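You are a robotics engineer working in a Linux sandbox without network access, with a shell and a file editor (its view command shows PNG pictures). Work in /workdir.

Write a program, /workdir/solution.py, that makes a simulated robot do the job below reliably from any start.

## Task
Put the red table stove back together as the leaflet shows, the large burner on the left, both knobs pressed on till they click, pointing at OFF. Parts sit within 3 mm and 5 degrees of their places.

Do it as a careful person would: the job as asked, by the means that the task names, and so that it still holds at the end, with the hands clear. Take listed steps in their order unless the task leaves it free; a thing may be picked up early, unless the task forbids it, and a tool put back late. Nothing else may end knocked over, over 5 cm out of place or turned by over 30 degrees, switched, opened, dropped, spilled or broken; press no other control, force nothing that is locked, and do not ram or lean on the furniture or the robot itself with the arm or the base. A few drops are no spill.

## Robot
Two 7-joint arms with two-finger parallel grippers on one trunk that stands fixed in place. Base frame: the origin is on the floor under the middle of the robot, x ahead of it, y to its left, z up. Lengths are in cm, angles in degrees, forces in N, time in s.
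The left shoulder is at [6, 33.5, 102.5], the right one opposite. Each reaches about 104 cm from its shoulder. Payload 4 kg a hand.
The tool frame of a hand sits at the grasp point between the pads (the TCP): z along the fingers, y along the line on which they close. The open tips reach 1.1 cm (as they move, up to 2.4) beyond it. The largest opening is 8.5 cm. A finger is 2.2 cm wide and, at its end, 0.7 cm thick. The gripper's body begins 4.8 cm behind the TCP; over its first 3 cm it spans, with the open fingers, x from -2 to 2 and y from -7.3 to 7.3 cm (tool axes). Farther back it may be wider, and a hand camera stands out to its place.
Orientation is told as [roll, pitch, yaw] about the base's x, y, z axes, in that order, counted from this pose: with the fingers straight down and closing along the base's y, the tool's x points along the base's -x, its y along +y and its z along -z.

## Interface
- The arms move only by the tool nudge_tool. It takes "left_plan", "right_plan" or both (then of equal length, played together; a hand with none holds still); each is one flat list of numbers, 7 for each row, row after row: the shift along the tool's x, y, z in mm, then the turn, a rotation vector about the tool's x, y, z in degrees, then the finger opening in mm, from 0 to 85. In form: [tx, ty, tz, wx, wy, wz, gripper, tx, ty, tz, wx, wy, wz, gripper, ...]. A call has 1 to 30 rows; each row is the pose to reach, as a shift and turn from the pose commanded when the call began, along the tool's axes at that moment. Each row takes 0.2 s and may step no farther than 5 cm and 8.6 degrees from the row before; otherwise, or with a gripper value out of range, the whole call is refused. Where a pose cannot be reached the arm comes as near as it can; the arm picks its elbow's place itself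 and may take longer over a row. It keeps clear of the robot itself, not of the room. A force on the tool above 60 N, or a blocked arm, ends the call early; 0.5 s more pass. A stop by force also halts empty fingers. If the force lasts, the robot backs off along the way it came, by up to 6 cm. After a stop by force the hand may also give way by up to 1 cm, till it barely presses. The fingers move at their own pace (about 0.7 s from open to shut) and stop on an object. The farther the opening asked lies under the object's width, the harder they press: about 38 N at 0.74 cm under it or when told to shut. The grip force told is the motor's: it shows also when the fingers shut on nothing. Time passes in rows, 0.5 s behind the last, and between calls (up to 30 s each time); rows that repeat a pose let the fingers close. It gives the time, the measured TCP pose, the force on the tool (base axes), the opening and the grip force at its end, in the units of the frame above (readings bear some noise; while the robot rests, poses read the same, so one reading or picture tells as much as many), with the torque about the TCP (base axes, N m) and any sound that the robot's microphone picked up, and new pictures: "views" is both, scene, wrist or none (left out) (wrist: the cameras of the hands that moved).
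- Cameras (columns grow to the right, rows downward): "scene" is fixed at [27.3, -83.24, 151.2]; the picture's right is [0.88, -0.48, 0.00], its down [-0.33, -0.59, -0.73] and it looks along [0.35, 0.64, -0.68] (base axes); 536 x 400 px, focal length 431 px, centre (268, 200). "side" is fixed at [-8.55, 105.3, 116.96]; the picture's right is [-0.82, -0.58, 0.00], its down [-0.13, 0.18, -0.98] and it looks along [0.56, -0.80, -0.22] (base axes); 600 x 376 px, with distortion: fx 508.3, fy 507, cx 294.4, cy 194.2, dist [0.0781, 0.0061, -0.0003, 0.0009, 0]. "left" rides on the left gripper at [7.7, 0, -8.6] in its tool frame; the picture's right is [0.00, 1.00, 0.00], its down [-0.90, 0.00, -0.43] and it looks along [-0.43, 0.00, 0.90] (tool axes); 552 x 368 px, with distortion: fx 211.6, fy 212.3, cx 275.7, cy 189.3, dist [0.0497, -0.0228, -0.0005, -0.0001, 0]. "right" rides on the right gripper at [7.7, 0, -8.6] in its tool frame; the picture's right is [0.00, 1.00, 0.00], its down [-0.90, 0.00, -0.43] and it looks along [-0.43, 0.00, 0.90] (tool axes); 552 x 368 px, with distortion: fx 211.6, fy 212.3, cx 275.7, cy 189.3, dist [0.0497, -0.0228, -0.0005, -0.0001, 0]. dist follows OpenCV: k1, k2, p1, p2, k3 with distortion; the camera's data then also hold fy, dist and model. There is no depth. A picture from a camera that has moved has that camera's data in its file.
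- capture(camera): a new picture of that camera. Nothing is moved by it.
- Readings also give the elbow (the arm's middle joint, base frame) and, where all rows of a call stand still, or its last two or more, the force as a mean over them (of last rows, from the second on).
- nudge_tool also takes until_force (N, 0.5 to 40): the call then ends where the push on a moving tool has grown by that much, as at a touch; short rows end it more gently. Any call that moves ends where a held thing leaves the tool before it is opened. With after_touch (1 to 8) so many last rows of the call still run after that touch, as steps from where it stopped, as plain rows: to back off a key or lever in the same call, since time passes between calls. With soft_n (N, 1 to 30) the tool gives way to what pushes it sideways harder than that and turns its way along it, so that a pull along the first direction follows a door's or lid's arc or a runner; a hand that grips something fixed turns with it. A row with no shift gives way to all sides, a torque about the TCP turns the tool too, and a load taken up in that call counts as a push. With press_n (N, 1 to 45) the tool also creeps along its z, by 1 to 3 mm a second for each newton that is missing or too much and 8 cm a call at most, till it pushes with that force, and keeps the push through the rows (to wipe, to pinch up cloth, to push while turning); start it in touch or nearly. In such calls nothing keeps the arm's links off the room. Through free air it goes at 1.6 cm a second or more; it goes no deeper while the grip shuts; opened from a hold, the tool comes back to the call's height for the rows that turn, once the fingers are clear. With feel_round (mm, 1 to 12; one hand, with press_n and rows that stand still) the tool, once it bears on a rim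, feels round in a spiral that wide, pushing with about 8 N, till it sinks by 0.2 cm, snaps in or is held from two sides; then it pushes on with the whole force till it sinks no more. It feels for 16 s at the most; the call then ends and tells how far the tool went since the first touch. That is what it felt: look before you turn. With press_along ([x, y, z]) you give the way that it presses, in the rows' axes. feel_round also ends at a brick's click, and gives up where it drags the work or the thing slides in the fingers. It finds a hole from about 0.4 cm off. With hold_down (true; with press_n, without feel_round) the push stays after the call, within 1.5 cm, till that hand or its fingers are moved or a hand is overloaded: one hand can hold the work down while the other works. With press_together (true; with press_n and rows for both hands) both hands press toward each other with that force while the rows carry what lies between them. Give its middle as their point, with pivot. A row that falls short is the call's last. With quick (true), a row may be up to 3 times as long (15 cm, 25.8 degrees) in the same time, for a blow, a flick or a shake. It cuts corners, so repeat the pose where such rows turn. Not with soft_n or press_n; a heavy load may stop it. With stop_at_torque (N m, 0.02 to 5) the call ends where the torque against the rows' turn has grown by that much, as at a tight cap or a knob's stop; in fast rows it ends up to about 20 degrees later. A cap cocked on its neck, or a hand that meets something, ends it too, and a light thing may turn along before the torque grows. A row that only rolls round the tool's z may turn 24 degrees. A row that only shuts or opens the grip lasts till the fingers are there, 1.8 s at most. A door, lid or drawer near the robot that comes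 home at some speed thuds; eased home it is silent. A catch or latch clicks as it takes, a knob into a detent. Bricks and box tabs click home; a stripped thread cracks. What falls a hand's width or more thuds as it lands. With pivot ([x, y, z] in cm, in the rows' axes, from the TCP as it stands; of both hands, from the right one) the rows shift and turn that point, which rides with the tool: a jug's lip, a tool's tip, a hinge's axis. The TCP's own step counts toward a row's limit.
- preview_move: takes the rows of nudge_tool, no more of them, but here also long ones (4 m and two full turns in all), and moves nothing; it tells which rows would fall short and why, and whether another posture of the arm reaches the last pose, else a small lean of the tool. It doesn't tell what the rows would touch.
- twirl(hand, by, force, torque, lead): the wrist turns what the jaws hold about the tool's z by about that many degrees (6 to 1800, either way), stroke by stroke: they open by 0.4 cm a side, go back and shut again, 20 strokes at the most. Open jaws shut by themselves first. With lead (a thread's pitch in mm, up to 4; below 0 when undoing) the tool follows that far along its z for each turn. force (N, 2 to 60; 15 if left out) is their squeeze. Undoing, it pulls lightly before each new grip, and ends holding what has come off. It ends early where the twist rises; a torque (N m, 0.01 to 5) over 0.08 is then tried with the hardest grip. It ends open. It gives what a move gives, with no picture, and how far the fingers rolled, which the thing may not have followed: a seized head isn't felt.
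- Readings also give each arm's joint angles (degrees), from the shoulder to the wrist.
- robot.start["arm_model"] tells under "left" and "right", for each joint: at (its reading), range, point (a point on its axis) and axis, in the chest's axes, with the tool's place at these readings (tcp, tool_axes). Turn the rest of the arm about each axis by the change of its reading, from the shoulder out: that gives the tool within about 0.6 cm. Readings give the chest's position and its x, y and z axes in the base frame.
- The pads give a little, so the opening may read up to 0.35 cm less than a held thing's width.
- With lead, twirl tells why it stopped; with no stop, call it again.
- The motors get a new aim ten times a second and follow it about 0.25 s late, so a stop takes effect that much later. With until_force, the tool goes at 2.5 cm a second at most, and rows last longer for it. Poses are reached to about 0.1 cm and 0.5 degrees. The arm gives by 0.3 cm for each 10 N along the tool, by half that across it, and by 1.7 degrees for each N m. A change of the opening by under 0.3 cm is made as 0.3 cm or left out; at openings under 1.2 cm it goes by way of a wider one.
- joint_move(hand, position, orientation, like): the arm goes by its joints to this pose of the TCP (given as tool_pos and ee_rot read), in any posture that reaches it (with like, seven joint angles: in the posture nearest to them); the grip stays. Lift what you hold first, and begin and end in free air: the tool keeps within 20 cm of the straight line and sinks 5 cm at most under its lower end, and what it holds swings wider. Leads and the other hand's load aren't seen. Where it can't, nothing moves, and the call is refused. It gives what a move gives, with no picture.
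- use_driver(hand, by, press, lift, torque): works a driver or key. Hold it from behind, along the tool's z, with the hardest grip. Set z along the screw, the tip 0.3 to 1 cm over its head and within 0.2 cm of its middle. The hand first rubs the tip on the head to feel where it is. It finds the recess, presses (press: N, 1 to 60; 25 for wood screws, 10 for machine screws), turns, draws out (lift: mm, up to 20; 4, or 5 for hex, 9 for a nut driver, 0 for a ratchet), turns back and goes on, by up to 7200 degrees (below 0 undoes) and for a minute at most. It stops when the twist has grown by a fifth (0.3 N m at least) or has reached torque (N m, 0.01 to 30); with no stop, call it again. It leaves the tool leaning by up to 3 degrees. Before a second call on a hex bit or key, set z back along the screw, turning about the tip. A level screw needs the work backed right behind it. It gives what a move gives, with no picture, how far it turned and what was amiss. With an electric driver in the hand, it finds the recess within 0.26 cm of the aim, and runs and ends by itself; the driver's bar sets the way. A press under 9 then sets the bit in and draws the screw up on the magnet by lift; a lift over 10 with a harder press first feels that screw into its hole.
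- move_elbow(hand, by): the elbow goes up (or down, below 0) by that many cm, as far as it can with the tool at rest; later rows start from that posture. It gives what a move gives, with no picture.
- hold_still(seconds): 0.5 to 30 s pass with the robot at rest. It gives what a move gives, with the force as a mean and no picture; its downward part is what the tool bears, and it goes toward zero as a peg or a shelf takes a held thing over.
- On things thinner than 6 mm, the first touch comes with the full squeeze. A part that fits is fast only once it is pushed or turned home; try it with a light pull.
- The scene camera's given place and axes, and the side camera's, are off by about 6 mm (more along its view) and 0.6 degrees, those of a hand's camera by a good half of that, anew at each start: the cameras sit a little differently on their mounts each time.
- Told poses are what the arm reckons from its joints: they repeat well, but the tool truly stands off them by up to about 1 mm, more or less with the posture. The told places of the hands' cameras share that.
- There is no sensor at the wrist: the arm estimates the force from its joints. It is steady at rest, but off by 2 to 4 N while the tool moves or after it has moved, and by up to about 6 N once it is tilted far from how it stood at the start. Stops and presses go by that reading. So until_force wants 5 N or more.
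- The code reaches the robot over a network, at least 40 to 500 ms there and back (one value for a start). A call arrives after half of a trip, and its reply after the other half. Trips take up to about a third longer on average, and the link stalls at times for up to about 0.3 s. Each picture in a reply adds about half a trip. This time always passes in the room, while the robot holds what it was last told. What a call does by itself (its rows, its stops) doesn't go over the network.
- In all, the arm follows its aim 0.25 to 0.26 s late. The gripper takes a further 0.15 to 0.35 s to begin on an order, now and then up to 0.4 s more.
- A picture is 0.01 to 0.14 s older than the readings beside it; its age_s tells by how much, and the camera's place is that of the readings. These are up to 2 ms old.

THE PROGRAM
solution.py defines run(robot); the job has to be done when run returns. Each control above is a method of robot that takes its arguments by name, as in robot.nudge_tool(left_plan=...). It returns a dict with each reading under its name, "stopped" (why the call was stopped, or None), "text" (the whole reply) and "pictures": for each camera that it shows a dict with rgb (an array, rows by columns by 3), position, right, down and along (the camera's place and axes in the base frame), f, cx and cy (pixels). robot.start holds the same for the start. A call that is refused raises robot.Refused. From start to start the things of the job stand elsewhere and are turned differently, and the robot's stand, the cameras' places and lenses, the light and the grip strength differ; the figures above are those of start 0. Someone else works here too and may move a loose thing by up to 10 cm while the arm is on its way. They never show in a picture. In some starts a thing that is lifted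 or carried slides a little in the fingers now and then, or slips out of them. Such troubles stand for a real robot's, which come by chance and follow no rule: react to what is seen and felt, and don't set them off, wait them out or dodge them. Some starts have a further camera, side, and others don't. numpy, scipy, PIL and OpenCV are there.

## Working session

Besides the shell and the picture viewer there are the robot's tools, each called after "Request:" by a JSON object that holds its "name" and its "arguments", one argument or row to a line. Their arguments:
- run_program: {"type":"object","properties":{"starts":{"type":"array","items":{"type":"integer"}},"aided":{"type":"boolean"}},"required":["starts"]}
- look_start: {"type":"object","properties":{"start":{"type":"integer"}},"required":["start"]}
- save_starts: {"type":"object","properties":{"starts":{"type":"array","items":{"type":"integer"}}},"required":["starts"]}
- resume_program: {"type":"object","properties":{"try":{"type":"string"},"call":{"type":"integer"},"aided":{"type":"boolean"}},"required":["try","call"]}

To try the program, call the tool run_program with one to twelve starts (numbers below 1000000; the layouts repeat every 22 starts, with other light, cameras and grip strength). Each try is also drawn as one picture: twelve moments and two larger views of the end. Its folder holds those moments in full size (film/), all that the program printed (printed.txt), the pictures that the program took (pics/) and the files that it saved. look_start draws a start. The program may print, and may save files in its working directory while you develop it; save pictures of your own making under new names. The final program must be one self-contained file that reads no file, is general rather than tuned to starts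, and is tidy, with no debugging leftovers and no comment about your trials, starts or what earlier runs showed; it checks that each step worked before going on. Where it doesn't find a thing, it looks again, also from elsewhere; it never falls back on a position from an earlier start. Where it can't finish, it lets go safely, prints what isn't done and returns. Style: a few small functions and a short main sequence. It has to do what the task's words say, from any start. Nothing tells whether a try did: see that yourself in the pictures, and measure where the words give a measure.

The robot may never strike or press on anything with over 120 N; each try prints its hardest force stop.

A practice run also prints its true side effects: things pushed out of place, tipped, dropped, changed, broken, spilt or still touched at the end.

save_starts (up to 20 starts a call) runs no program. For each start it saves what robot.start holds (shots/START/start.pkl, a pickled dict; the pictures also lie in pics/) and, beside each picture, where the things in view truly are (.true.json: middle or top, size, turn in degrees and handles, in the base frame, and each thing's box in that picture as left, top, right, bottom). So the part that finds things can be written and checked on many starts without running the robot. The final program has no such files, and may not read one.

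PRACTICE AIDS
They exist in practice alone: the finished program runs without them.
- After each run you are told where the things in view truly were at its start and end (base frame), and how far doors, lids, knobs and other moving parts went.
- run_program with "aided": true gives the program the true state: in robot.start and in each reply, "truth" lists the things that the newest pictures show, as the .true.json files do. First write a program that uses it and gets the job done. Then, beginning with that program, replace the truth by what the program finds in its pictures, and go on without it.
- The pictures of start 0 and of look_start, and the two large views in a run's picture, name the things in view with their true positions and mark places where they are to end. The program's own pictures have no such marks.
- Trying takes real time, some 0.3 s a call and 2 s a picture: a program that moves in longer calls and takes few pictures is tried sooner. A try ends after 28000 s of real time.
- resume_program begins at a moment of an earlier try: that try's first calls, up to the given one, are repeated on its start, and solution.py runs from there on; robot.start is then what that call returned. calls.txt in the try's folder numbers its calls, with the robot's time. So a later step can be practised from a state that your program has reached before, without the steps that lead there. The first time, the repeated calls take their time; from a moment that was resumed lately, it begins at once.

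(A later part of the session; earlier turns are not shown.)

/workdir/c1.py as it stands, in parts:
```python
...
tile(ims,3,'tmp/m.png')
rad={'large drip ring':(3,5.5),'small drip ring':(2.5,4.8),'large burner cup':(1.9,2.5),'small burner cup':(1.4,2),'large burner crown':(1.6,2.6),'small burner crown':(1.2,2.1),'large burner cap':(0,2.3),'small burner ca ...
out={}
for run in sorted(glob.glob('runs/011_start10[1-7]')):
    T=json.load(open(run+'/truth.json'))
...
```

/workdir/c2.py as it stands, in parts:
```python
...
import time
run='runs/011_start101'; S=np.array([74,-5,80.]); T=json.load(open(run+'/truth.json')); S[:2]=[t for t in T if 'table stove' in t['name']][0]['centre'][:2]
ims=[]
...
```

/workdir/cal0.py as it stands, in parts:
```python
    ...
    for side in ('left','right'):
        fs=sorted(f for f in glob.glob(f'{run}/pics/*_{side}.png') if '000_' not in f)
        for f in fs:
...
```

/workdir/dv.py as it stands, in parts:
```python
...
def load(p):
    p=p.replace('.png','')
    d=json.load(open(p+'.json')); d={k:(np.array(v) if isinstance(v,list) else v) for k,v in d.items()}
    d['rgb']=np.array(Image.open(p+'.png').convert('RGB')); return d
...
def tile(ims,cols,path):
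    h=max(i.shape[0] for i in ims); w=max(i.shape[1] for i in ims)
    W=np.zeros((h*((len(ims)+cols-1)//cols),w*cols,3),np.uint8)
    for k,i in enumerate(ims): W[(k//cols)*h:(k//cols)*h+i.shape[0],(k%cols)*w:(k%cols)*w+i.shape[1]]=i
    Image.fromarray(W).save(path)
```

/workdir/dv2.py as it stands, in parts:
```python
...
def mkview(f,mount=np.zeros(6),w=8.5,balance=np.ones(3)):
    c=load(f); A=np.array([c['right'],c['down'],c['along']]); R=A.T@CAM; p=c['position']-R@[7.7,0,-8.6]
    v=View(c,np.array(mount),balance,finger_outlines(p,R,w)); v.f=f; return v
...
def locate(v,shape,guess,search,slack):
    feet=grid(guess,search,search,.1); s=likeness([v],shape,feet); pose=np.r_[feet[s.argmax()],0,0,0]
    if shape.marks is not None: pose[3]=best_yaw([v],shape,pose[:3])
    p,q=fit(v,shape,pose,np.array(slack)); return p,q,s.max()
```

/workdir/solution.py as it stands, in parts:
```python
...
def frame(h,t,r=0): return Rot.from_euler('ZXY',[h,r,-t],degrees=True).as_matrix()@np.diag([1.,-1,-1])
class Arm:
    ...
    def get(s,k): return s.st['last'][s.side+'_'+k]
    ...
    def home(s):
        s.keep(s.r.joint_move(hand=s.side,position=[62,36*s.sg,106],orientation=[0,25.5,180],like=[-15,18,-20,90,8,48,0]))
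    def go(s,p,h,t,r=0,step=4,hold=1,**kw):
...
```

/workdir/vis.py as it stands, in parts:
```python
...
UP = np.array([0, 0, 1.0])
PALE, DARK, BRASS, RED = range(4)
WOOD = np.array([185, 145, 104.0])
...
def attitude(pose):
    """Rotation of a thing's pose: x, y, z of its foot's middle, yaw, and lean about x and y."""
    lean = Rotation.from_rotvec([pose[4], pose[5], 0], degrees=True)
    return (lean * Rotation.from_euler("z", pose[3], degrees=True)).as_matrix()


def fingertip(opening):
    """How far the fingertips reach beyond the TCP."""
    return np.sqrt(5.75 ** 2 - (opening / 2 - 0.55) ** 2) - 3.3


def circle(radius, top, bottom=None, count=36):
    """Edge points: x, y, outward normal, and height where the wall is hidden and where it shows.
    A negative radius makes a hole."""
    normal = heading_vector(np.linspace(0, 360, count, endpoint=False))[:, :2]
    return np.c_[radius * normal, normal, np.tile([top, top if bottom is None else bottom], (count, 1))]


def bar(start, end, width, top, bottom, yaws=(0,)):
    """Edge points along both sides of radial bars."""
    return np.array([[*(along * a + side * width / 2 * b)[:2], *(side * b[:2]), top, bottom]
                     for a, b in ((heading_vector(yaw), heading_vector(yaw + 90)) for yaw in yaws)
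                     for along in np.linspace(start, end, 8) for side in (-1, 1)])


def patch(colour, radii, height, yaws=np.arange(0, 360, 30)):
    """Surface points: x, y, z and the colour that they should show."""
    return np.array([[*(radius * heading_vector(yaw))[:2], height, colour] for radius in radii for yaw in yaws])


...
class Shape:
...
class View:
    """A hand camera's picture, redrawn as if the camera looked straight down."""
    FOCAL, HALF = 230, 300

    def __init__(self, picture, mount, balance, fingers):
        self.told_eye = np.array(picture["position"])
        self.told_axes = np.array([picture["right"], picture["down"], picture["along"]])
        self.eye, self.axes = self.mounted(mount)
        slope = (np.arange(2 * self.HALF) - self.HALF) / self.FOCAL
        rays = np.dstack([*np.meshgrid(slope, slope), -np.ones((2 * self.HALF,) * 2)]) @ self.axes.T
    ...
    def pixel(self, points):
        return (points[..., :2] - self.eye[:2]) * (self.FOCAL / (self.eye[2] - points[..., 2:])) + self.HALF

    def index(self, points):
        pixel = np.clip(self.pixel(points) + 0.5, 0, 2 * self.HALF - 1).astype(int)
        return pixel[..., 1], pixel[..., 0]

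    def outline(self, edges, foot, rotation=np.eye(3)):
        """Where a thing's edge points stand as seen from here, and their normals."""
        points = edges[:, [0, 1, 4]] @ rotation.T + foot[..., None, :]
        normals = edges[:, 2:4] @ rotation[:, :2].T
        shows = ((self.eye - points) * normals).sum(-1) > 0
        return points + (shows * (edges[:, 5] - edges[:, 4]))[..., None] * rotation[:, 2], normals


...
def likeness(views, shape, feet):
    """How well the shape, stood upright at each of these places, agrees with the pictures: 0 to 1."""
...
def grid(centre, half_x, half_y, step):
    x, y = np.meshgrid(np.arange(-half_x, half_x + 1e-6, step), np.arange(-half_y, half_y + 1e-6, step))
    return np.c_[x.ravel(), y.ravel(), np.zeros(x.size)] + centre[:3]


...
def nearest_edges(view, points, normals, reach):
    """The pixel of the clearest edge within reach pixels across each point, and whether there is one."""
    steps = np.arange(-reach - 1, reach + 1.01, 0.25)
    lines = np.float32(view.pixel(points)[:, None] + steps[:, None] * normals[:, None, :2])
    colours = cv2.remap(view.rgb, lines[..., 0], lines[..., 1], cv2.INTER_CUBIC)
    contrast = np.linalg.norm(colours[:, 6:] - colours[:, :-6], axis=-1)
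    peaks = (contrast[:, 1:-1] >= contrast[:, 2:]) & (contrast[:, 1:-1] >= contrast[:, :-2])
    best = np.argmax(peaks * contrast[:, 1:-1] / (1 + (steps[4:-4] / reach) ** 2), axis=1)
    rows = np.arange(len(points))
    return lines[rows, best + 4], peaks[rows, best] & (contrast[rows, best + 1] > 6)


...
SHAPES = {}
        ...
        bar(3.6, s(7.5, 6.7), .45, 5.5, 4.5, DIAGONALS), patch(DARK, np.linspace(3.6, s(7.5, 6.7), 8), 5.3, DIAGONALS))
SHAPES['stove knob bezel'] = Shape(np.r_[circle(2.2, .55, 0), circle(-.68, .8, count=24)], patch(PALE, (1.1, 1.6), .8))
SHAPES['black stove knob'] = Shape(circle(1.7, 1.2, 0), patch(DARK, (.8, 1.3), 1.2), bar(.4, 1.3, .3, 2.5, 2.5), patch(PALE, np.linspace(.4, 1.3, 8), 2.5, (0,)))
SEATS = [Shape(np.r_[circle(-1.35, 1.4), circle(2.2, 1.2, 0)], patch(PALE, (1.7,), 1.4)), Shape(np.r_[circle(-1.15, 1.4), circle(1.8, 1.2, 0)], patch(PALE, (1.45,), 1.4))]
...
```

View /workdir/tmp/m.png

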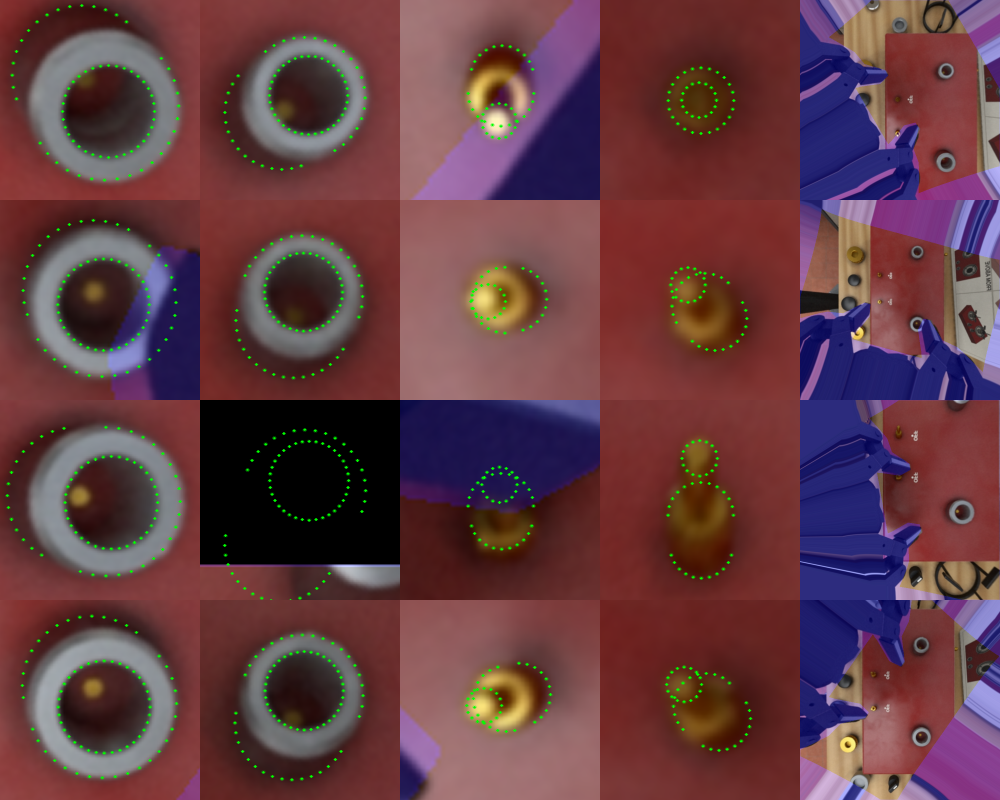

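```bash
cd /workdir && cat >> vis.py <<'EOF'
SEATS = [Shape(np.r_[circle(-1.35, 1.4), circle(2.18, 1.2, 1.1)], patch(PALE, (1.7,), 1.4)), Shape(np.r_[circle(-1.15, 1.4), circle(1.78, 1.2, 1.1)], patch(PALE, (1.45,), 1.4))]


def find_label(view, guess, yaw, depths=(1.5, 1.0, 0.6, 0.6)):
    """The middle of the white word OFF near the guess, or None."""
    for depth in depths:
        points = guess + grid(np.zeros(3), depth, 1.5, 0.03) @ attitude([0, 0, 0, yaw, 0, 0]).T
        pixels = np.float32(view.pixel(points))
        green = cv2.remap(view.rgb[..., 1], pixels[None, :, 0], pixels[None, :, 1], cv2.INTER_LINEAR)[0]
        ground, peak = np.percentile(green, (20, 99))
        ink = np.maximum(green - ground - 0.3 * (peak - ground), 0)
        if peak - ground < 25:
            return None
        guess = ink @ points / ink.sum()
    spread = np.sqrt(ink @ (points - guess) ** 2 / ink.sum())
    return guess if view.seen[view.index(points)].all() and np.linalg.norm(spread) < 0.68 else None
EOF
cat > c3.py <<'EOF'
from dv2 import *
import pickle
G=np.array([[2.8,10.5,1.4],[2.8,-10.5,1.4],[-5.05,4.07,0],[-5.05,-4+.07,0]])
obs=[];k=0;names=[]
for run in sorted(glob.glob('runs/011_start10[1-7]')):
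    T=json.load(open(run+'/truth.json')); S=np.array([t for t in T if 'table stove' in t['name']][0]['centre'][:2]+[80.])
    for side in ('left','right'):
        names.append((run,side))
        for f in sorted(glob.glob(f'{run}/pics/*_{side}.png'))[-6:]:
            v=mkview(f); v.rgbs=None
            for j,g in enumerate(G):
                P=S+g
                if np.hypot(*(P-v.eye)[:2])>.9*(v.eye-P)[2]: continue
                if j<2:
                    p,q,s=locate(v,SEATS[j],P-1.4*UP,1.5,[1,1,0,0,0,0]); p=p[:3]+1.4*UP
                    if q<.7 or v.seen[v.index(SEATS[j].rims[:,[0,1,4]]+p-1.4*UP)].mean()<.7: continue
                else:
                    p=find_label(v,P,0)
                    if p is None: continue
                d=v.axes@(p-v.eye); obs.append((k,j,S,v.told_eye,v.told_axes,d[:2]/d[2],f))
        k+=1
def pred(m,P,e,A):
    d=Rotation.from_rotvec(m[3:],degrees=True).as_matrix()@A@(P-e-m[:3]@A); return d[:2]/d[2]
def res(p):
    Gp=p[:12].reshape(4,3); M=p[12:].reshape(-1,6)
    return 212*np.concatenate([pred(M[k],Gp[j]+S,e,A)-uv for k,j,S,e,A,uv,f in obs])
f=least_squares(res,np.r_[G.ravel(),np.zeros(6*k)],loss='cauchy',f_scale=0.5)
np.set_printoptions(precision=3)
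print(f.x[:12].reshape(4,3)); r=np.linalg.norm(f.fun.reshape(-1,2),axis=1)
for kk in range(k):
    i=np.array([o[0]==kk for o in obs]); print(names[kk],f.x[12+6*kk:18+6*kk],i.sum(),np.percentile(r[i],(50,90,100)).round(2))
    # single-arm calibration, stove free
    def res1(p,free):
        R=attitude([0,0,0,p[9],0,0])
        return np.r_[212*np.concatenate([pred(p[:6],R@f.x[:12].reshape(4,3)[j]+S+p[6:9],e,A)-uv for k,j,S,e,A,uv,_ in obs if k==kk]),p[:6]*.5,p[8]*(.1 if free else 50)]
    for free in (0,1):
        g=least_squares(res1,np.zeros(10),args=(free,),loss='cauchy',f_scale=.5); print('      ',g.x[:6]-f.x[12+6*kk:18+6*kk],g.x[6:])
pickle.dump({n:f.x[12+6*i:18+6*i] for i,n in enumerate(names)},open('tmp/mounts.pkl','wb'))
EOF
python3 c3.py
```

```text
[[  2.777  10.431   1.52 ]
 [  2.792 -10.569   1.449]
 [ -5.108   4.028   0.101]
 [ -5.115  -3.985   0.121]]
('runs/011_start101', 'left') [0.168 0.36  0.219 0.182 0.051 0.095] 15 [0.47 0.88 0.98]
       [ 0.008  0.004 -0.003 -0.064 -0.056  0.041] [ 0.021 -0.028 -0.     0.127]
       [ 0.025  0.073  0.104 -0.239 -0.059  0.02 ] [ 0.016 -0.048 -0.093  0.103]
('runs/011_start101', 'right') [ 0.03   0.208 -0.021 -0.099 -0.107  0.167] 17 [0.41 0.69 0.77]
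       [-0.067  0.021  0.002 -0.099 -0.055  0.026] [ 0.008  0.058 -0.001  0.005]
       [-0.094  0.077  0.112 -0.242 -0.09   0.036] [ 0.008  0.074 -0.105  0.035]
('runs/011_start102', 'left') [ 0.176 -0.129  0.075  0.111  0.146 -0.086] 17 [0.53 1.18 1.51]
       [ 0.033 -0.013 -0.046  0.01   0.011 -0.078] [ 0.022 -0.061  0.001 -0.101]
       [-0.003 -0.095 -0.192  0.2   -0.031 -0.043] [ 0.029 -0.036  0.136 -0.031]
('runs/011_start102', 'right') [-0.003  0.02  -0.578  0.404 -0.451 -0.086] 16 [0.51 2.56 3.05]
       [ 0.024 -0.095  0.018 -0.146  0.098  0.13 ] [ 0.12   0.139 -0.     0.153]
       [ 0.016 -0.058  0.071 -0.242  0.087  0.146] [ 0.117  0.148 -0.033  0.157]
('runs/011_start103', 'left') [-0.223  0.352  0.181  0.186 -0.393  0.078] 16 [0.47 0.94 1.81]
       [ 0.011  0.09   0.046 -0.089  0.064  0.018] [-0.061  0.048 -0.001 -0.062]
       [ 0.036  0.145  0.174 -0.224  0.096  0.01 ] [-0.063  0.034 -0.123 -0.079]
('runs/011_start103', 'right') [-0.019  0.027 -1.12   0.744 -0.156 -0.205] 11 [0.25 0.68 0.72]
       [-0.016  0.041  0.013 -0.004 -0.011 -0.006] [-0.044 -0.007 -0.001  0.047]
       [-0.058  0.113  0.15  -0.201 -0.077  0.006] [-0.033  0.011 -0.128  0.045]
('runs/011_start104', 'left') [ 0.231  0.05   0.294  0.031 -0.392  0.201] 15 [0.41 1.01 1.43]
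       [ 0.009 -0.021  0.003 -0.09   0.046 -0.005] [ 0.07  -0.025 -0.001 -0.084]
       [ 0.024  0.007  0.079 -0.167  0.063 -0.01 ] [ 0.07  -0.036 -0.073 -0.092]
('runs/011_start104', 'right') [ 0.233 -0.089 -0.248  0.192 -0.088 -0.283] 16 [0.38 0.78 1.03]
       [-0.044  0.047  0.007 -0.064  0.02   0.082] [-0.043  0.066 -0.001  0.036]
       [-0.053  0.071  0.06  -0.125  0.012  0.084] [-0.043  0.073 -0.051  0.042]
('runs/011_start105', 'left') [ 0.235  0.129  0.259 -0.122 -0.2   -0.03 ] 14 [0.4  1.15 1.38]
       [ 0.084 -0.063 -0.018 -0.014  0.037 -0.021] [ 0.045 -0.094  0.     0.005]
       [ 0.077 -0.077 -0.047  0.02   0.029 -0.019] [ 0.045 -0.09   0.028  0.011]
('runs/011_start105', 'right') [-0.069 -0.211  0.053  0.203 -0.305 -0.22 ] 16 [0.24 0.88 1.3 ]
       [-0.052 -0.015 -0.003 -0.044 -0.037  0.046] [0.011 0.061 0.001 0.045]
       [-0.038 -0.061 -0.094  0.071 -0.025  0.042] [0.013 0.049 0.081 0.035]
('runs/011_start106', 'left') [-0.462  0.065 -0.066  0.066 -0.049  0.229] 15 [0.36 0.67 1.21]
       [ 0.041  0.057  0.027 -0.141 -0.019 -0.046] [-0.031 -0.057 -0.001  0.015]
       [ 0.05   0.123  0.158 -0.295 -0.019 -0.061] [-0.036 -0.069 -0.119 -0.002]
('runs/011_start106', 'right') [ 0.176  0.118 -0.289 -0.111  0.264 -0.191] 17 [0.37 0.67 1.09]
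       [ 0.019  0.    -0.006  0.055  0.017  0.001] [-0.019 -0.021 -0.     0.024]
       [ 0.018  0.002 -0.003  0.049  0.015  0.002] [-0.019 -0.021 -0.003  0.025]
('runs/011_start107', 'left') [-0.044  0.193  0.281 -0.154 -0.529 -0.402] 16 [1.18 2.64 3.2 ]
       [ 0.283 -0.097 -0.041 -0.229  0.53   0.205] [ 0.216 -0.05   0.001 -0.402]
       [ 0.24  -0.17  -0.258 -0.02   0.569  0.135] [ 0.196  0.002  0.204 -0.443]
('runs/011_start107', 'right') [ 0.113  0.029  0.319 -0.22   0.216  0.211] 16 [0.26 0.62 0.68]
       [ 0.036 -0.004  0.003  0.047  0.027 -0.022] [-0.013 -0.036 -0.001 -0.042]
       [ 0.018  0.048  0.125 -0.082  0.017 -0.013] [-0.015 -0.021 -0.118 -0.033]
```

```bash
cd /workdir && cat >> c3.py <<'EOF'
R=f.fun.reshape(-1,2)
for kk in (3,12,0,2):
    for fn in sorted({o[6] for o in obs if o[0]==kk}):
        print(fn[-30:],json.load(open(fn[:-4]+'.json')).get('age_s'),[(o[1],*R[i].round(1).tolist()) for i,o in enumerate(obs) if o[6]==fn])
EOF
python3 c3.py | tail -22; sed -n 5,22p runs/011_start107/calls.txt | tr '\n' ';'
```

```text
11_start102/pics/026_right.png 0.094 [(0, 0.2, 0.8), (2, 0.8, 0.6)]
11_start102/pics/027_right.png 0.115 [(0, -0.4, -0.1), (1, -0.9, -0.1), (3, 0.5, 0.3)]
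11_start102/pics/028_right.png 0.121 [(1, -0.3, 0.1), (2, -0.4, 0.1), (3, -0.1, -0.1)]
11_start102/pics/030_right.png 0.112 [(0, 2.6, -1.5), (1, 2.4, -1.3), (2, 1.6, -1.8), (3, 2.0, -1.2)]
011_start107/pics/010_left.png 0.044 [(2, 0.2, 0.1), (3, -0.1, 0.0)]
011_start107/pics/011_left.png 0.033 [(2, 0.0, 0.7), (3, 0.5, 0.2)]
011_start107/pics/013_left.png 0.035 [(1, 1.1, -1.0), (3, 1.8, -0.2)]
011_start107/pics/014_left.png 0.044 [(0, -0.2, 0.1), (1, -1.3, -2.6), (2, 0.0, -0.9), (3, 0.0, -2.0)]
011_start107/pics/016_left.png 0.042 [(2, 3.0, 1.2), (3, 2.2, 0.4)]
011_start107/pics/017_left.png 0.026 [(0, -1.7, -0.1), (1, -1.3, -2.0), (2, -0.3, 0.3), (3, -0.0, -0.4)]
011_start101/pics/010_left.png 0.028 [(2, 0.1, 0.1)]
011_start101/pics/011_left.png 0.033 [(2, -0.2, 0.3), (3, -0.0, 0.1)]
011_start101/pics/013_left.png 0.05 [(1, 0.1, 0.5), (3, -0.0, 0.5)]
011_start101/pics/014_left.png 0.048 [(1, 0.9, -0.2), (2, 0.3, -0.1), (3, 1.0, 0.0)]
011_start101/pics/015_left.png 0.024 [(0, -0.2, -0.6), (2, -0.5, 0.2), (3, -0.8, -0.0)]
011_start101/pics/017_left.png 0.049 [(0, -0.1, -0.4), (1, -0.0, -0.2), (2, 0.4, -0.2), (3, 0.1, 0.0)]
011_start102/pics/010_left.png 0.119 [(2, -0.4, 0.1), (3, -0.1, -0.0)]
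011_start102/pics/011_left.png 0.104 [(2, -0.1, 0.0), (3, -0.0, -0.1)]
011_start102/pics/013_left.png 0.1 [(1, -0.2, -0.6), (3, -0.3, -0.5)]
011_start102/pics/014_left.png 0.115 [(0, 0.3, -0.2), (1, 0.4, 0.6), (2, -1.0, 1.2), (3, 0.3, 0.1)]
011_start102/pics/016_left.png 0.124 [(0, 0.7, 0.4), (2, -0.0, 0.8), (3, 0.8, 0.7)]
011_start102/pics/017_left.png 0.108 [(0, -0.6, -1.1), (1, 0.1, -0.2), (2, 0.5, -0.1), (3, -0.4, -0.2)]
5 22.3 s nudge_tool;6 24.5 s nudge_tool;7 27.3 s nudge_tool;8 30.1 s nudge_tool;9 32.4 s nudge_tool;10 35.2 s nudge_tool;11 38.6 s nudge_tool;12 42.0 s nudge_tool;13 46.8 s nudge_tool;14 49.2 s nudge_tool;15 51.3 s nudge_tool;16 54.1 s nudge_tool;17 56.6 s nudge_tool;18 58.7 s nudge_tool;19 61.5 s nudge_tool;20 64.8 s nudge_tool;21 67.8 s nudge_tool;22 71.7 s nudge_tool;
```

```bash
cd /workdir && cat > c4.py <<'EOF'
from dv2 import *
import pickle,time,sys
M=pickle.load(open('tmp/mounts.pkl','rb'))
def balance(f,S):
    v=mkview(f); P=grid(S-6*UP,22,58,1); P=P[abs(P[:,1]-S[1])>24]; i=v.index(P); return WOOD/np.median(v.rgb[i][v.seen[i]>0],0)
ims=[]
for run in sorted(glob.glob('runs/011_start10[1-7]')):
    T=json.load(open(run+'/truth.json')); S=np.array([t for t in T if 'table stove' in t['name']][0]['centre'][:2]+[80.])
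    views=[]
    for side in ('left','right'):
        fs=sorted(glob.glob(f'{run}/pics/*_{side}.png'))[1:]; b=balance(fs[0],S)
        views+=[mkview(f,M[run,side],balance=b) for f in fs[:5]]
    for v in views:
        c=np.array([[x,y,z] for x in(-11.5,11.5) for y in(-20.5,20.5) for z in(-6,0)])+S
        cv2.fillConvexPoly(v.seen,cv2.convexHull(np.int32(v.pixel(c))),0)
    t0=time.time()
    P=grid(S+[2,0,-6],29,60,.3); n=len(np.arange(-29,29+1e-6,.3))
    tot=0;w=0
    for v in views:
        i=v.index(P+UP); ww=v.seen[i]*np.maximum(0,1-np.linalg.norm((P-v.eye)[:,:2],axis=1)/(v.eye[2]-74))**2; tot=tot+v.colours[i][:,:3]*ww[:,None]; w=w+ww
    mp=(tot/(w[:,None]+1e-3)).reshape(-1,n,3); ims.append(np.uint8(mp.transpose(1,0,2)[::-1,::-1]*255))
    thing=np.uint8(mp.sum(-1)>.4)
    found=[]
    for name,sh in SHAPES.items():
        k=np.zeros((41,41),np.float32); ij=np.int32(np.round(sh.face[:,:2]/.3))+20; k[ij[:,1],ij[:,0]]=1
        ok=cv2.filter2D(np.float32(thing),-1,k/k.sum()).ravel()>.5
        F=P[ok]; s=likeness(views,sh,F)
        for _ in range(4):
            j=s.argmax(); G=grid(F[j],.3,.3,.1); g=likeness(views,sh,G); found.append((g.max(),name,G[g.argmax()])); s[np.linalg.norm(F-F[j],axis=1)<3]=0
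    print(run,round(time.time()-t0,1))
    line=[]
    for name in SHAPES:
        tr=[np.array(t['centre'][:2]) for t in T if t['name']==name]
        mine=[(s,min(np.linalg.norm(p[:2]-t) for t in tr),p) for s,nm,p in found if nm==name]
        good=[(s,e) for s,e,p in mine if e<1]; bad=max([(s,p) for s,e,p in mine if e>=1],key=lambda x:x[0])
        who=min(T,key=lambda t:np.linalg.norm(t['centre'][:2]-bad[1][:2]))['name']
        line.append(f"{name[0]}{name.split()[-1]} "+','.join('%.2f(%.1f)'%g for g in good)+' / %.2f %s'%(bad[0],who[0]+who.split()[-1]))
    print('  '+' | '.join(line))
tile(ims,3,'tmp/m.png')
EOF
python3 c4.py
```

```text
runs/011_start101 2.2
  lring 0.61(0.2) / 0.39 sring | lcup 0.46(0.0) / 0.35 scup | lcrown 0.44(0.1) / 0.22 scrown | lcap 0.70(0.1) / 0.32 scap | lsupport 0.64(0.1) / 0.19 sring | sring 0.57(0.2) / 0.52 lring | scup 0.42(0.2) / 0.34 lcup | scrown 0.52(0.0) / 0.28 lcrown | scap 0.68(0.1) / 0.33 bknob | ssupport 0.29(0.3) / 0.22 lsupport | sbezel 0.60(0.1),0.57(0.2) / 0.34 scup | bknob 0.62(0.1),0.58(0.1) / 0.29 scap
runs/011_start102 2.0
  lring 0.64(0.1) / 0.39 sring | lcup 0.39(0.1) / 0.33 scup | lcrown 0.39(0.0) / 0.14 scrown | lcap 0.65(0.0) / 0.25 bknob | lsupport 0.61(0.1) / 0.20 sring | sring 0.67(0.2) / 0.47 lring | scup 0.49(0.1) / 0.34 lcup | scrown 0.39(0.0) / 0.23 lcrown | scap 0.63(0.0) / 0.41 bknob | ssupport 0.28(0.4) / 0.14 sring | sbezel 0.64(0.0),0.60(0.1) / 0.40 scap | bknob 0.62(0.1),0.63(0.2) / 0.32 scap
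runs/011_start103 2.2
  lring 0.51(0.1) / 0.39 sring | lcup 0.42(0.1) / 0.37 scup | lcrown 0.42(0.0) / 0.14 scup | lcap 0.70(0.1) / 0.24 lcup | lsupport 0.67(0.1) / 0.18 sring | sring 0.64(0.1) / 0.41 lring | scup 0.41(0.1) / 0.32 lcup | scrown 0.26(0.0) / 0.29 lcrown | scap 0.70(0.1) / 0.37 bknob | ssupport 0.29(0.2) / 0.21 lsupport | sbezel 0.56(0.1),0.58(0.1) / 0.31 scup | bknob 0.61(0.1),0.59(0.1) / 0.33 scap
runs/011_start104 2.1
  lring 0.66(0.0) / 0.39 sring | lcup 0.48(0.1) / 0.33 scup | lcrown 0.37(0.1) / 0.20 scrown | lcap 0.67(0.0) / 0.26 scap | lsupport 0.66(0.1) / 0.18 sring | sring 0.61(0.2) / 0.37 lring | scup 0.40(0.1) / 0.32 lcup | scrown 0.43(0.0) / 0.26 lcrown | scap 0.73(0.0) / 0.33 bknob | ssupport 0.28(0.4) / 0.17 sring | sbezel 0.61(0.1),0.54(0.1) / 0.24 lcup | bknob 0.61(0.1),0.56(0.0) / 0.28 scap
runs/011_start105 1.4
  lring  / 0.38 sring | lcup  / 0.30 scup | lcrown 0.41(0.1) / 0.14 scup | lcap 0.52(0.0) / 0.23 scup | lsupport  / 0.19 sring | sring 0.62(0.1) / 0.08 lleaflet | scup 0.47(0.1) / 0.23 sbezel | scrown 0.31(0.0) / 0.27 lcrown | scap 0.48(0.0) / 0.41 scup | ssupport 0.29(0.4) / 0.15 sring | sbezel 0.51(0.1) / 0.37 scup | bknob 0.54(0.0) / 0.34 scup
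runs/011_start106 2.7
  lring 0.66(0.1) / 0.44 sring | lcup 0.47(0.0) / 0.30 scup | lcrown 0.44(0.1) / 0.19 scrown | lcap 0.71(0.0) / 0.33 scap | lsupport 0.65(0.1) / 0.24 sring | sring 0.65(0.1) / 0.45 lring | scup 0.40(0.1) / 0.32 lcup | scrown 0.47(0.0) / 0.26 lcrown | scap 0.70(0.1) / 0.31 bknob | ssupport 0.30(0.2) / 0.18 sring | sbezel 0.61(0.2),0.56(0.1) / 0.27 scup | bknob 0.52(0.1),0.61(0.1) / 0.32 lleaflet
runs/011_start107 2.4
  lring 0.63(0.1) / 0.33 sring | lcup 0.45(0.1) / 0.37 scup | lcrown 0.46(0.1) / 0.21 scrown | lcap 0.64(0.1) / 0.33 scap | lsupport 0.65(0.1) / 0.20 sring | sring 0.60(0.1) / 0.44 lring | scup 0.43(0.1) / 0.30 lcup | scrown 0.50(0.0) / 0.27 lcrown | scap 0.67(0.1) / 0.27 lcap | ssupport 0.29(0.4) / 0.19 sring | sbezel 0.55(0.0),0.54(0.1) / 0.30 scup | bknob 0.60(0.1),0.49(0.0) / 0.29 scap
```

View /workdir/tmp/m.png

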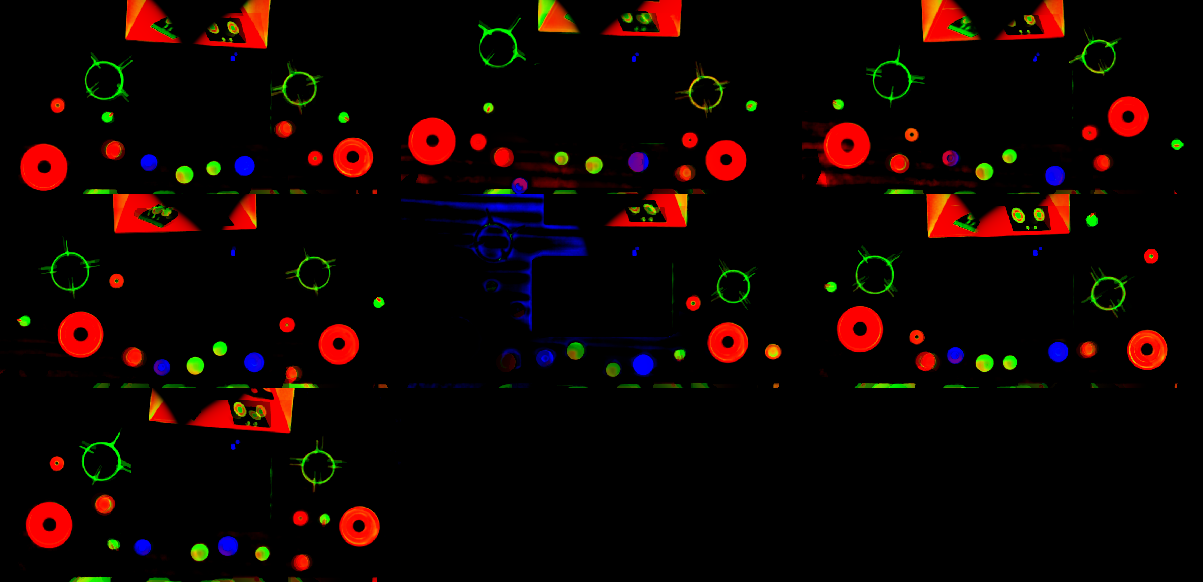

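```bash
cd /workdir && cat > c5.py <<'EOF'
from dv2 import *
import pickle,time,sys
M=pickle.load(open('tmp/mounts.pkl','rb'))
data=[]
for run in sorted(glob.glob('runs/011_start10[123467]')):
    T=json.load(open(run+'/truth.json'))
    for side in ('left','right'):
        if (run[-3:],side)==('107','left'): continue
        for f in sorted(glob.glob(f'{run}/pics/*_{side}.png'))[1:]:
            v=mkview(f,M[run,side]); v.colours=None; v.rgb=None; v.edges=np.complex64(v.edges); data.append((v,T))
def score(name,r,z,part):
    e=circle(r,z); tot=[]
    for v,T in data:
        for t in T:
            if t['name']!=name: continue
            foot=np.array(t['centre'][:2]+[74.]); sl=np.linalg.norm((foot-v.eye)[:2])/(v.eye[2]-74)
            if not .15<sl<.7: continue
            P=e[:,[0,1,4]]+foot; n=e[:,2:4]; i=v.index(P); shows=((v.eye-P)[:,:2]*n).sum(1)>0
            m=(v.seen[i]>0)&(shows==part)
            tot+=list((v.edges[i]*(n[:,0]-1j*n[:,1])**2).real[m])
    return np.mean(tot)
from scipy.ndimage import maximum_filter
for name,rs,H in (('large drip ring',(1.8,7),1.4),('small drip ring',(1.4,6.2),1.4),('large burner cup',(1.2,3),3),('small burner cup',(.8,2.5),3),('large burner crown',(1,3.2),2),('small burner crown',(.6,2.7),2),('large burner cap',(2.2,3),1.4),('small burner cap',(1.7,2.5),1.4),('large pan support',(4.9,6.3),1),('small pan support',(4,5.6),1),('stove knob bezel',(.4,2.5),1),('black stove knob',(1.3,2),1.6)):
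    R=np.arange(*rs,.07); Z=np.arange(-.2,H,.2); out=[]
    for part in (False,True):
        A=np.array([[score(name,r,z,part) for z in Z] for r in R]); pk=np.argwhere((A==maximum_filter(A,(5,5)))&(A>.3))
        out.append(('near ' if part else 'far ')+' '.join('(%.2f,%.1f)=%.2f'%(R[i],Z[j],A[i,j]) for i,j in pk))
    print(name,'|',' | '.join(out),flush=True)
EOF
time python3 c5.py
```

```text
large drip ring | far (2.15,0.8)=0.77 (4.46,0.4)=0.65 (4.88,0.4)=0.63 (5.93,0.8)=0.80 (6.28,1.2)=0.72 (6.77,0.2)=0.57 (6.84,1.2)=0.75 | near (2.15,0.4)=0.76 (2.78,0.4)=0.65 (4.46,0.6)=0.38 (4.88,0.4)=0.38 (5.86,-0.2)=0.33 (5.93,1.2)=0.34 (6.70,1.2)=0.85
small drip ring | far (1.82,1.0)=0.51 (1.89,0.0)=0.48 (2.45,-0.2)=0.36 (3.64,0.4)=0.39 (4.13,0.4)=0.40 (5.11,0.6)=0.47 (5.60,1.2)=0.59 (6.02,1.2)=0.48 | near (1.82,0.6)=0.50 (2.38,0.4)=0.32 (3.71,0.6)=0.46 (4.13,0.6)=0.34 (5.04,0.6)=0.35 (5.11,-0.2)=0.34 (5.60,0.6)=0.59 (5.81,-0.2)=0.44 (5.81,1.2)=0.60
large burner cup | far (1.48,2.4)=0.63 (1.90,2.6)=0.75 (2.53,0.8)=0.37 (2.60,2.8)=0.78 | near (1.83,2.8)=0.48 (2.60,2.8)=0.83 (2.95,0.0)=0.50
small burner cup | far (1.01,2.6)=0.43 (1.50,2.6)=0.62 (2.13,2.8)=0.66 | near (1.36,2.8)=0.56 (2.06,2.6)=0.74 (2.20,-0.2)=0.37
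large burner crown | far (1.35,1.8)=0.49 (2.82,1.8)=0.63 | near (1.28,1.8)=0.50 (2.75,-0.2)=0.38 (2.75,1.6)=0.63 (3.17,0.0)=0.33
small burner crown | far (1.02,1.6)=0.63 (2.28,1.8)=0.74 | near (0.74,1.4)=0.30 (1.09,1.8)=0.49 (2.21,0.4)=0.55 (2.28,1.8)=0.73 (2.63,0.2)=0.42
large burner cap | far (2.62,1.2)=0.79 | near (2.34,1.0)=0.38 (2.69,0.6)=0.71
small burner cap | far (2.26,1.0)=0.77 | near (2.19,0.6)=0.62
large pan support | far (5.32,-0.2)=0.68 (5.95,0.4)=0.61 | near (5.32,0.6)=0.69 (5.88,-0.2)=0.75
small pan support | far (4.56,-0.2)=0.59 (5.12,0.6)=0.56 | near (4.42,0.4)=0.68 (5.12,0.2)=0.68
stove knob bezel | far (0.61,0.8)=0.73 (2.08,0.8)=0.66 | near (0.61,0.8)=0.73 (2.01,0.8)=0.65 (2.36,0.2)=0.42
black stove knob | far (1.72,1.0)=0.56 | near (1.65,0.0)=0.79
real	0m28.139s
user	0m28.446s
sys	0m0.839s
```

```bash
cd /workdir && df -h . | tail -1 && cat > core.py <<'EOF'
"""Puts the red table stove back together in the leaflet's order.

The hand cameras are calibrated on the stove and then find the parts. Each part is measured on the
table, in the hand and at its place, lowered in by touch, and checked. Lengths are in cm, angles in
degrees. A pose is a 4 x 4 matrix; a hand's stance is x, y, z, heading, tilt and roll.
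"""
from dataclasses import dataclass, field

import cv2
import numpy as np
from numpy.linalg import inv, norm
from scipy.optimize import least_squares
from scipy.spatial.transform import Rotation

UP = np.array([0, 0, 1.0])
CAMERA = np.array([7.7, 0, -8.6])
CAMERA_PITCH = 25.5
WIDE_OPEN = 8.5
ATTEMPTS = 6

# The stove's frame lies in the middle of its top, x toward its back.
STOVE_HALF = np.array([11.5, 20.5])
STOVE_HEIGHT = 6.0
USUAL_TABLE_HEIGHT = 74.0
BURNERS = {"large": np.array([2.8, 10.5, 0]), "small": np.array([2.8, -10.5, 0])}
SPINDLES = {"left": np.array([-8.3, 4, 0]), "right": np.array([-8.3, -4, 0])}
LABEL_FROM_SPINDLE = np.array([3.27, 0.07, 0])
SEAT_HEIGHT, SPINDLE_HEIGHT = 1.4, 1.8
WORK_HALF_WIDTH = 61

PALE, DARK, BRASS, RED = range(4)
WOOD = np.array([185, 145, 104.0])


class Setback(Exception):
    """Something went wrong that may be tried again."""


class GiveUp(Exception):
    """The job cannot be finished."""


# ---------------------------------------------------------------- geometry

def toward(degrees):
    angle = np.radians(degrees)
    return np.stack([np.cos(angle), np.sin(angle), 0 * angle], -1)


def wrap(degrees, period=360):
    return (degrees + period / 2) % period - period / 2


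def ramp(value, low, high):
    return np.clip((value - low) / (high - low), 0, 1)


def grid(half_x, half_y, step):
    x, y = np.meshgrid(np.arange(-half_x, half_x + 1e-6, step), np.arange(-half_y, half_y + 1e-6, step))
    return np.c_[x.ravel(), y.ravel(), np.zeros(x.size)]


def make_pose(position, rotation):
    return np.r_[np.c_[rotation, position], [[0, 0, 0, 1]]]


def upright(position, yaw=0):
    return make_pose(position, Rotation.from_euler("z", yaw, degrees=True).as_matrix())


def nudged(pose, shift, turn=(0, 0, 0)):
    """The pose shifted, and turned about its own origin, along the base's axes."""
    return make_pose(pose[:3, 3] + shift, Rotation.from_rotvec(turn, degrees=True).as_matrix() @ pose[:3, :3])


def apply(pose, points):
    return points @ pose[:3, :3].T + pose[:3, 3]


def yaw_of(pose):
    return np.degrees(np.arctan2(pose[1, 0] - pose[0, 1], pose[0, 0] + pose[1, 1]))


def lean_of(pose):
    return np.degrees(np.arccos(np.clip(pose[2, 2], -1, 1)))


def hand_pose(stance):
    """At heading 0 the camera is on the far side of the hand; tilt leans the wrist back."""
    heading, tilt, roll = stance[3:]
    return make_pose(stance[:3], Rotation.from_euler("ZXY", [heading, roll, -tilt], degrees=True).as_matrix()
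                     * [1, -1, -1])


def stance_of(pose):
    heading, roll, pitch = Rotation.from_matrix(pose[:3, :3] * [1, -1, -1]).as_euler("ZXY", degrees=True)
    return np.r_[pose[:3, 3], heading, -pitch, roll]


def raised(stance, height):
    return stance + np.r_[UP * height, 0, 0, 0]


def fingertip(opening):
    """How far the fingertips reach beyond the TCP."""
    return np.sqrt(5.75 ** 2 - (opening / 2 - 0.55) ** 2) - 3.3


def hand_hull(opening):
    """Points on the fingers, body, wrist and camera, in the tool frame."""
    sections = ((0, 1.1, 0.75), (1, 1.1, 1.05), (2.3, 1.1, 1.4), (3.75, 1.35, 2), (5, 1.95, 3.1))
    fingers = [(x, side * (opening / 2 + y), fingertip(opening) - back) for back, half, thick in sections
               for x in (-half, 0, half) for side in (-1, 1) for y in (0, thick)]
    knuckles = [(x, side * (5.4 + 0.23 * opening), z) for x in (-2, 2) for side in (-1, 1) for z in (-6.5, -8.5)]
    wrist = [4.5 * toward(angle) + UP * z for angle in range(0, 360, 45) for z in (-7, -11, -15, -23, -31)]
    camera = [CAMERA + (x, y, z) for x in (-2, 2) for y in (-2, 2) for z in (-2, 1.5)]
    return np.array(fingers + knuckles + wrist + camera)


def hand_outlines(opening):
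    """Polygons, in the tool frame, that cover the hand in its own camera's picture."""
    finger = np.array([(1.1, 0, 0.1), (1.1, 0.9, 0.1), (1.1, 1.6, -3.1), (1.1, 3.1, -3.5), (1.1, 3.5, -4),
                       (1.1, 7.5 - opening / 5, -8), (-2, -0.1, -8), (-1.1, -0.05, -3.5), (-1.1, -0.05, 0.1)])
    finger += [0, opening / 2, fingertip(opening)]
    return finger, finger * [1, -1, 1], np.array([(2, -6, -5.1), (2, 6, -5.1), (2, 6, -8), (2, -6, -8)])


# ---------------------------------------------------------------- the parts

def circle(radius, top, bottom=None, count=36):
    """Edge points: x, y, outward normal, and height where the wall is hidden and where it shows.
    A negative radius makes a hole."""
    normals = toward(np.linspace(0, 360, count, endpoint=False))[:, :2]
    return np.c_[radius * normals, normals, np.tile([top, top if bottom is None else bottom], (count, 1))]


def bars(start, end, width, top, bottom, yaws):
    """Edge points along both sides of radial bars."""
    return np.array([[*(along * toward(yaw) + width / 2 * toward(yaw + side))[:2], *toward(yaw + side)[:2], top, bottom]
                     for yaw in yaws for along in np.linspace(start, end, 8) for side in (-90, 90)])


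def patch(colour, radii, height, yaws=range(0, 360, 30)):
    """Surface points: x, y, z and the colour that they should show."""
    return np.array([[*(radius * toward(yaw))[:2], height, colour] for radius in radii for yaw in yaws])


@dataclass
class Shape:
    """How a thing looks: its round edges and its face, then the edges and marks that tell its yaw."""
    rims: np.ndarray
    face: np.ndarray
    spokes: np.ndarray = field(default_factory=lambda: np.zeros((0, 6)))
    marks: np.ndarray = None


@dataclass
class Grip:
    """A way to hold a part. The pads' lowest corner stands at height low and covers bite of the part;
    back and side move it off the middle; headings go in steps from the part's yaw."""
    width: float
    opening: float
    low: float
    bite: float
    back: float = 0
    side: float = 0
    roll: float = 0
    step: float = 15

    def stance(self, pose, heading, tilt):
        slope = np.tan(np.radians(tilt))
        back = self.back + (min(self.bite / slope, 2.2 * np.cos(np.radians(tilt))) - self.bite * slope) / 2
        corner = self.side * toward(heading + 90) - back * toward(heading) + self.low * UP
        hand = hand_pose(np.r_[corner, heading, tilt, self.roll])
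        hand[:3, 3] = apply(hand, np.array([1.1, 0, -fingertip(self.width)]))
        return stance_of(pose @ upright(0 * UP, -yaw_of(pose)) @ hand)


@dataclass(eq=False)
class Kind:
    """A kind of part. Its foot stands at level over the stove's top when it is home and sinks by
    depth on the way in; its looks repeat every period degrees; turning grips can hold it any way round."""
    name: str
    radius: float
    height: float
    level: float
    depth: float
    shape: Shape
    grips: list
    period: float = 1e-6
    turning_grips: list = None


@dataclass(eq=False)
class Part:
    kind: Kind
    pose: np.ndarray


@dataclass(eq=False)
class Step:
    """A kind of part and where it goes, in the stove's frame. It is aimed at a landmark that stands
    on the same axis at that level; with no landmark, at the spindle by its OFF label."""
    name: str
    kind: Kind
    spot: np.ndarray
    yaw: float = 0
    landmark: Shape = None
    landmark_level: float = 0
    snaps: bool = False


def round_grip(radius, low, bite):
    return [Grip(2 * radius, 2 * radius + 1.6, low, bite)]


def seat_shape(outer, hole):
    return Shape(np.r_[circle(-hole, SEAT_HEIGHT), circle(outer, 1.2, 1.1)],
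                 patch(PALE, [(outer + hole) / 2], SEAT_HEIGHT))


def rim_shape(radius):
    return Shape(np.r_[circle(radius, 1.2, count=48), circle(0.42 - radius, 1.2)], patch(PALE, [radius - 0.2], 1.2))


def drip_ring(size, radius, hole):
    shape = Shape(np.r_[rim_shape(radius).rims, circle(-hole, 0.5)], patch(PALE, [hole + 1.2, radius - 1.6], 0.3))
    grips = [Grip(0.45, 1.5, 0.42, 0.45, side=side * (radius - 0.55), roll=-18 * side) for side in (-1, 1)]
    return Kind(f"{size} drip ring", radius, 1.2, 0, 1.4, shape, grips)


def burner_cup(size, radius, recess):
    shape = Shape(np.r_[circle(radius - 0.08, 2.8), circle(-recess, 2.8)], patch(PALE, [0.6, radius - 0.45], 2.8))
    return Kind(f"{size} burner cup", radius, 2.8, 0.2, 1.2, shape, round_grip(radius, 1.35, 0.7))


def burner_crown(size, radius, recess):
    shape = Shape(np.r_[circle(radius - 0.1, 1.7), circle(-recess, 1.7)], patch(BRASS, [0.5, radius - 0.7], 1.7))
    return Kind(f"{size} burner crown", radius, 1.7, 2.3, 0.7, shape, round_grip(radius, 0.55, 0.6))


def burner_cap(size, radius):
    shape = Shape(circle(radius, 1.0, 0.6, count=48), patch(DARK, [0.8, radius - 0.6], 1.1))
    return Kind(f"{size} burner cap", radius, 1.2, 3.4, 0.6, shape, round_grip(radius, 0.45, 0.35))


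def pan_support(size, radius, hoop):
    arms = (0, 90, 180, 270)
    shape = Shape(np.r_[circle(hoop + 0.3, 0.5, 0), circle(0.3 - hoop, 0.5, 0)],
                  patch(DARK, [hoop], 0.4, range(0, 360, 15)), bars(3.6, radius - 0.3, 0.45, 5.5, 4.5, arms),
                  patch(DARK, np.linspace(3.6, radius - 0.3, 8), 5.3, arms))
    grips = [Grip(0.5, 2.6, 3.8, 1.2, back=hoop - 0.2, step=90)]
    return Kind(f"{size} pan support", radius, 5.5, 0.3, 0.9, shape, grips, period=90)


SEATS = {"large": seat_shape(2.18, 1.35), "small": seat_shape(1.78, 1.15)}
RINGS = {"large": drip_ring("large", 6.72, 2.15), "small": drip_ring("small", 5.92, 1.8)}
CUPS = {"large": burner_cup("large", 2.7, 1.85), "small": burner_cup("small", 2.2, 1.4)}
CROWNS = {"large": burner_crown("large", 2.9, 1.32), "small": burner_crown("small", 2.4, 1.03)}
CAPS = {"large": burner_cap("large", 2.7), "small": burner_cap("small", 2.2)}
SUPPORTS = {"large": pan_support("large", 7.8, 5.61), "small": pan_support("small", 7.0, 4.82)}
BEZEL = Kind("bezel", 2.2, 0.8, 0, 0.8,
             Shape(np.r_[circle(2.1, 0.7), circle(-0.63, 0.8, count=24)], patch(PALE, [1.1, 1.6], 0.8)),
             round_grip(2.2, 0.15, 0.4))
KNOB = Kind("knob", 1.7, 2.5, 0.8, 1.0,
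            Shape(circle(1.7, 1.1, 0), patch(DARK, [0.8, 1.3], 1.2), bars(0.4, 1.3, 0.3, 2.5, 2.5, [0]),
                  patch(PALE, np.linspace(0.4, 1.3, 8), 2.5, [0])),
            [Grip(1.2, 2.8, 1.35, 0.6, step=360)], period=360, turning_grips=round_grip(1.7, 0.2, 0.6))


def leaflet_steps():
    layers = ((RINGS, 0, lambda size: (SEATS[size], 0)),
              (CUPS, 0, lambda size: (SEATS[size], 0)),
              (CROWNS, 0, lambda size: (CUPS[size].shape, CUPS[size].level)),
              (CAPS, 0, lambda size: (CROWNS[size].shape, CROWNS[size].level)),
              (SUPPORTS, 45, lambda size: (rim_shape(RINGS[size].radius), 0)))
    return ([Step(kinds[size].name, kinds[size], spot, yaw, *landmark(size))
             for kinds, yaw, landmark in layers for size, spot in BURNERS.items()]
            + [Step(f"{side} {kind.name}", kind, spot, snaps=kind is KNOB)
               for kind in (BEZEL, KNOB) for side, spot in SPINDLES.items()])


# ---------------------------------------------------------------- seeing

def remounted(eye, axes, mount):
    """A camera's place and axes, corrected by its mount's shift and turn."""
    return eye + mount[:3] @ axes, Rotation.from_rotvec(mount[3:], degrees=True).as_matrix() @ axes


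class View:
    """A hand camera's picture, redrawn as if the camera looked straight down."""
    FOCAL, HALF = 230, 300

    def __init__(self, picture, mount, balance, hidden):
        self.source = picture, hidden
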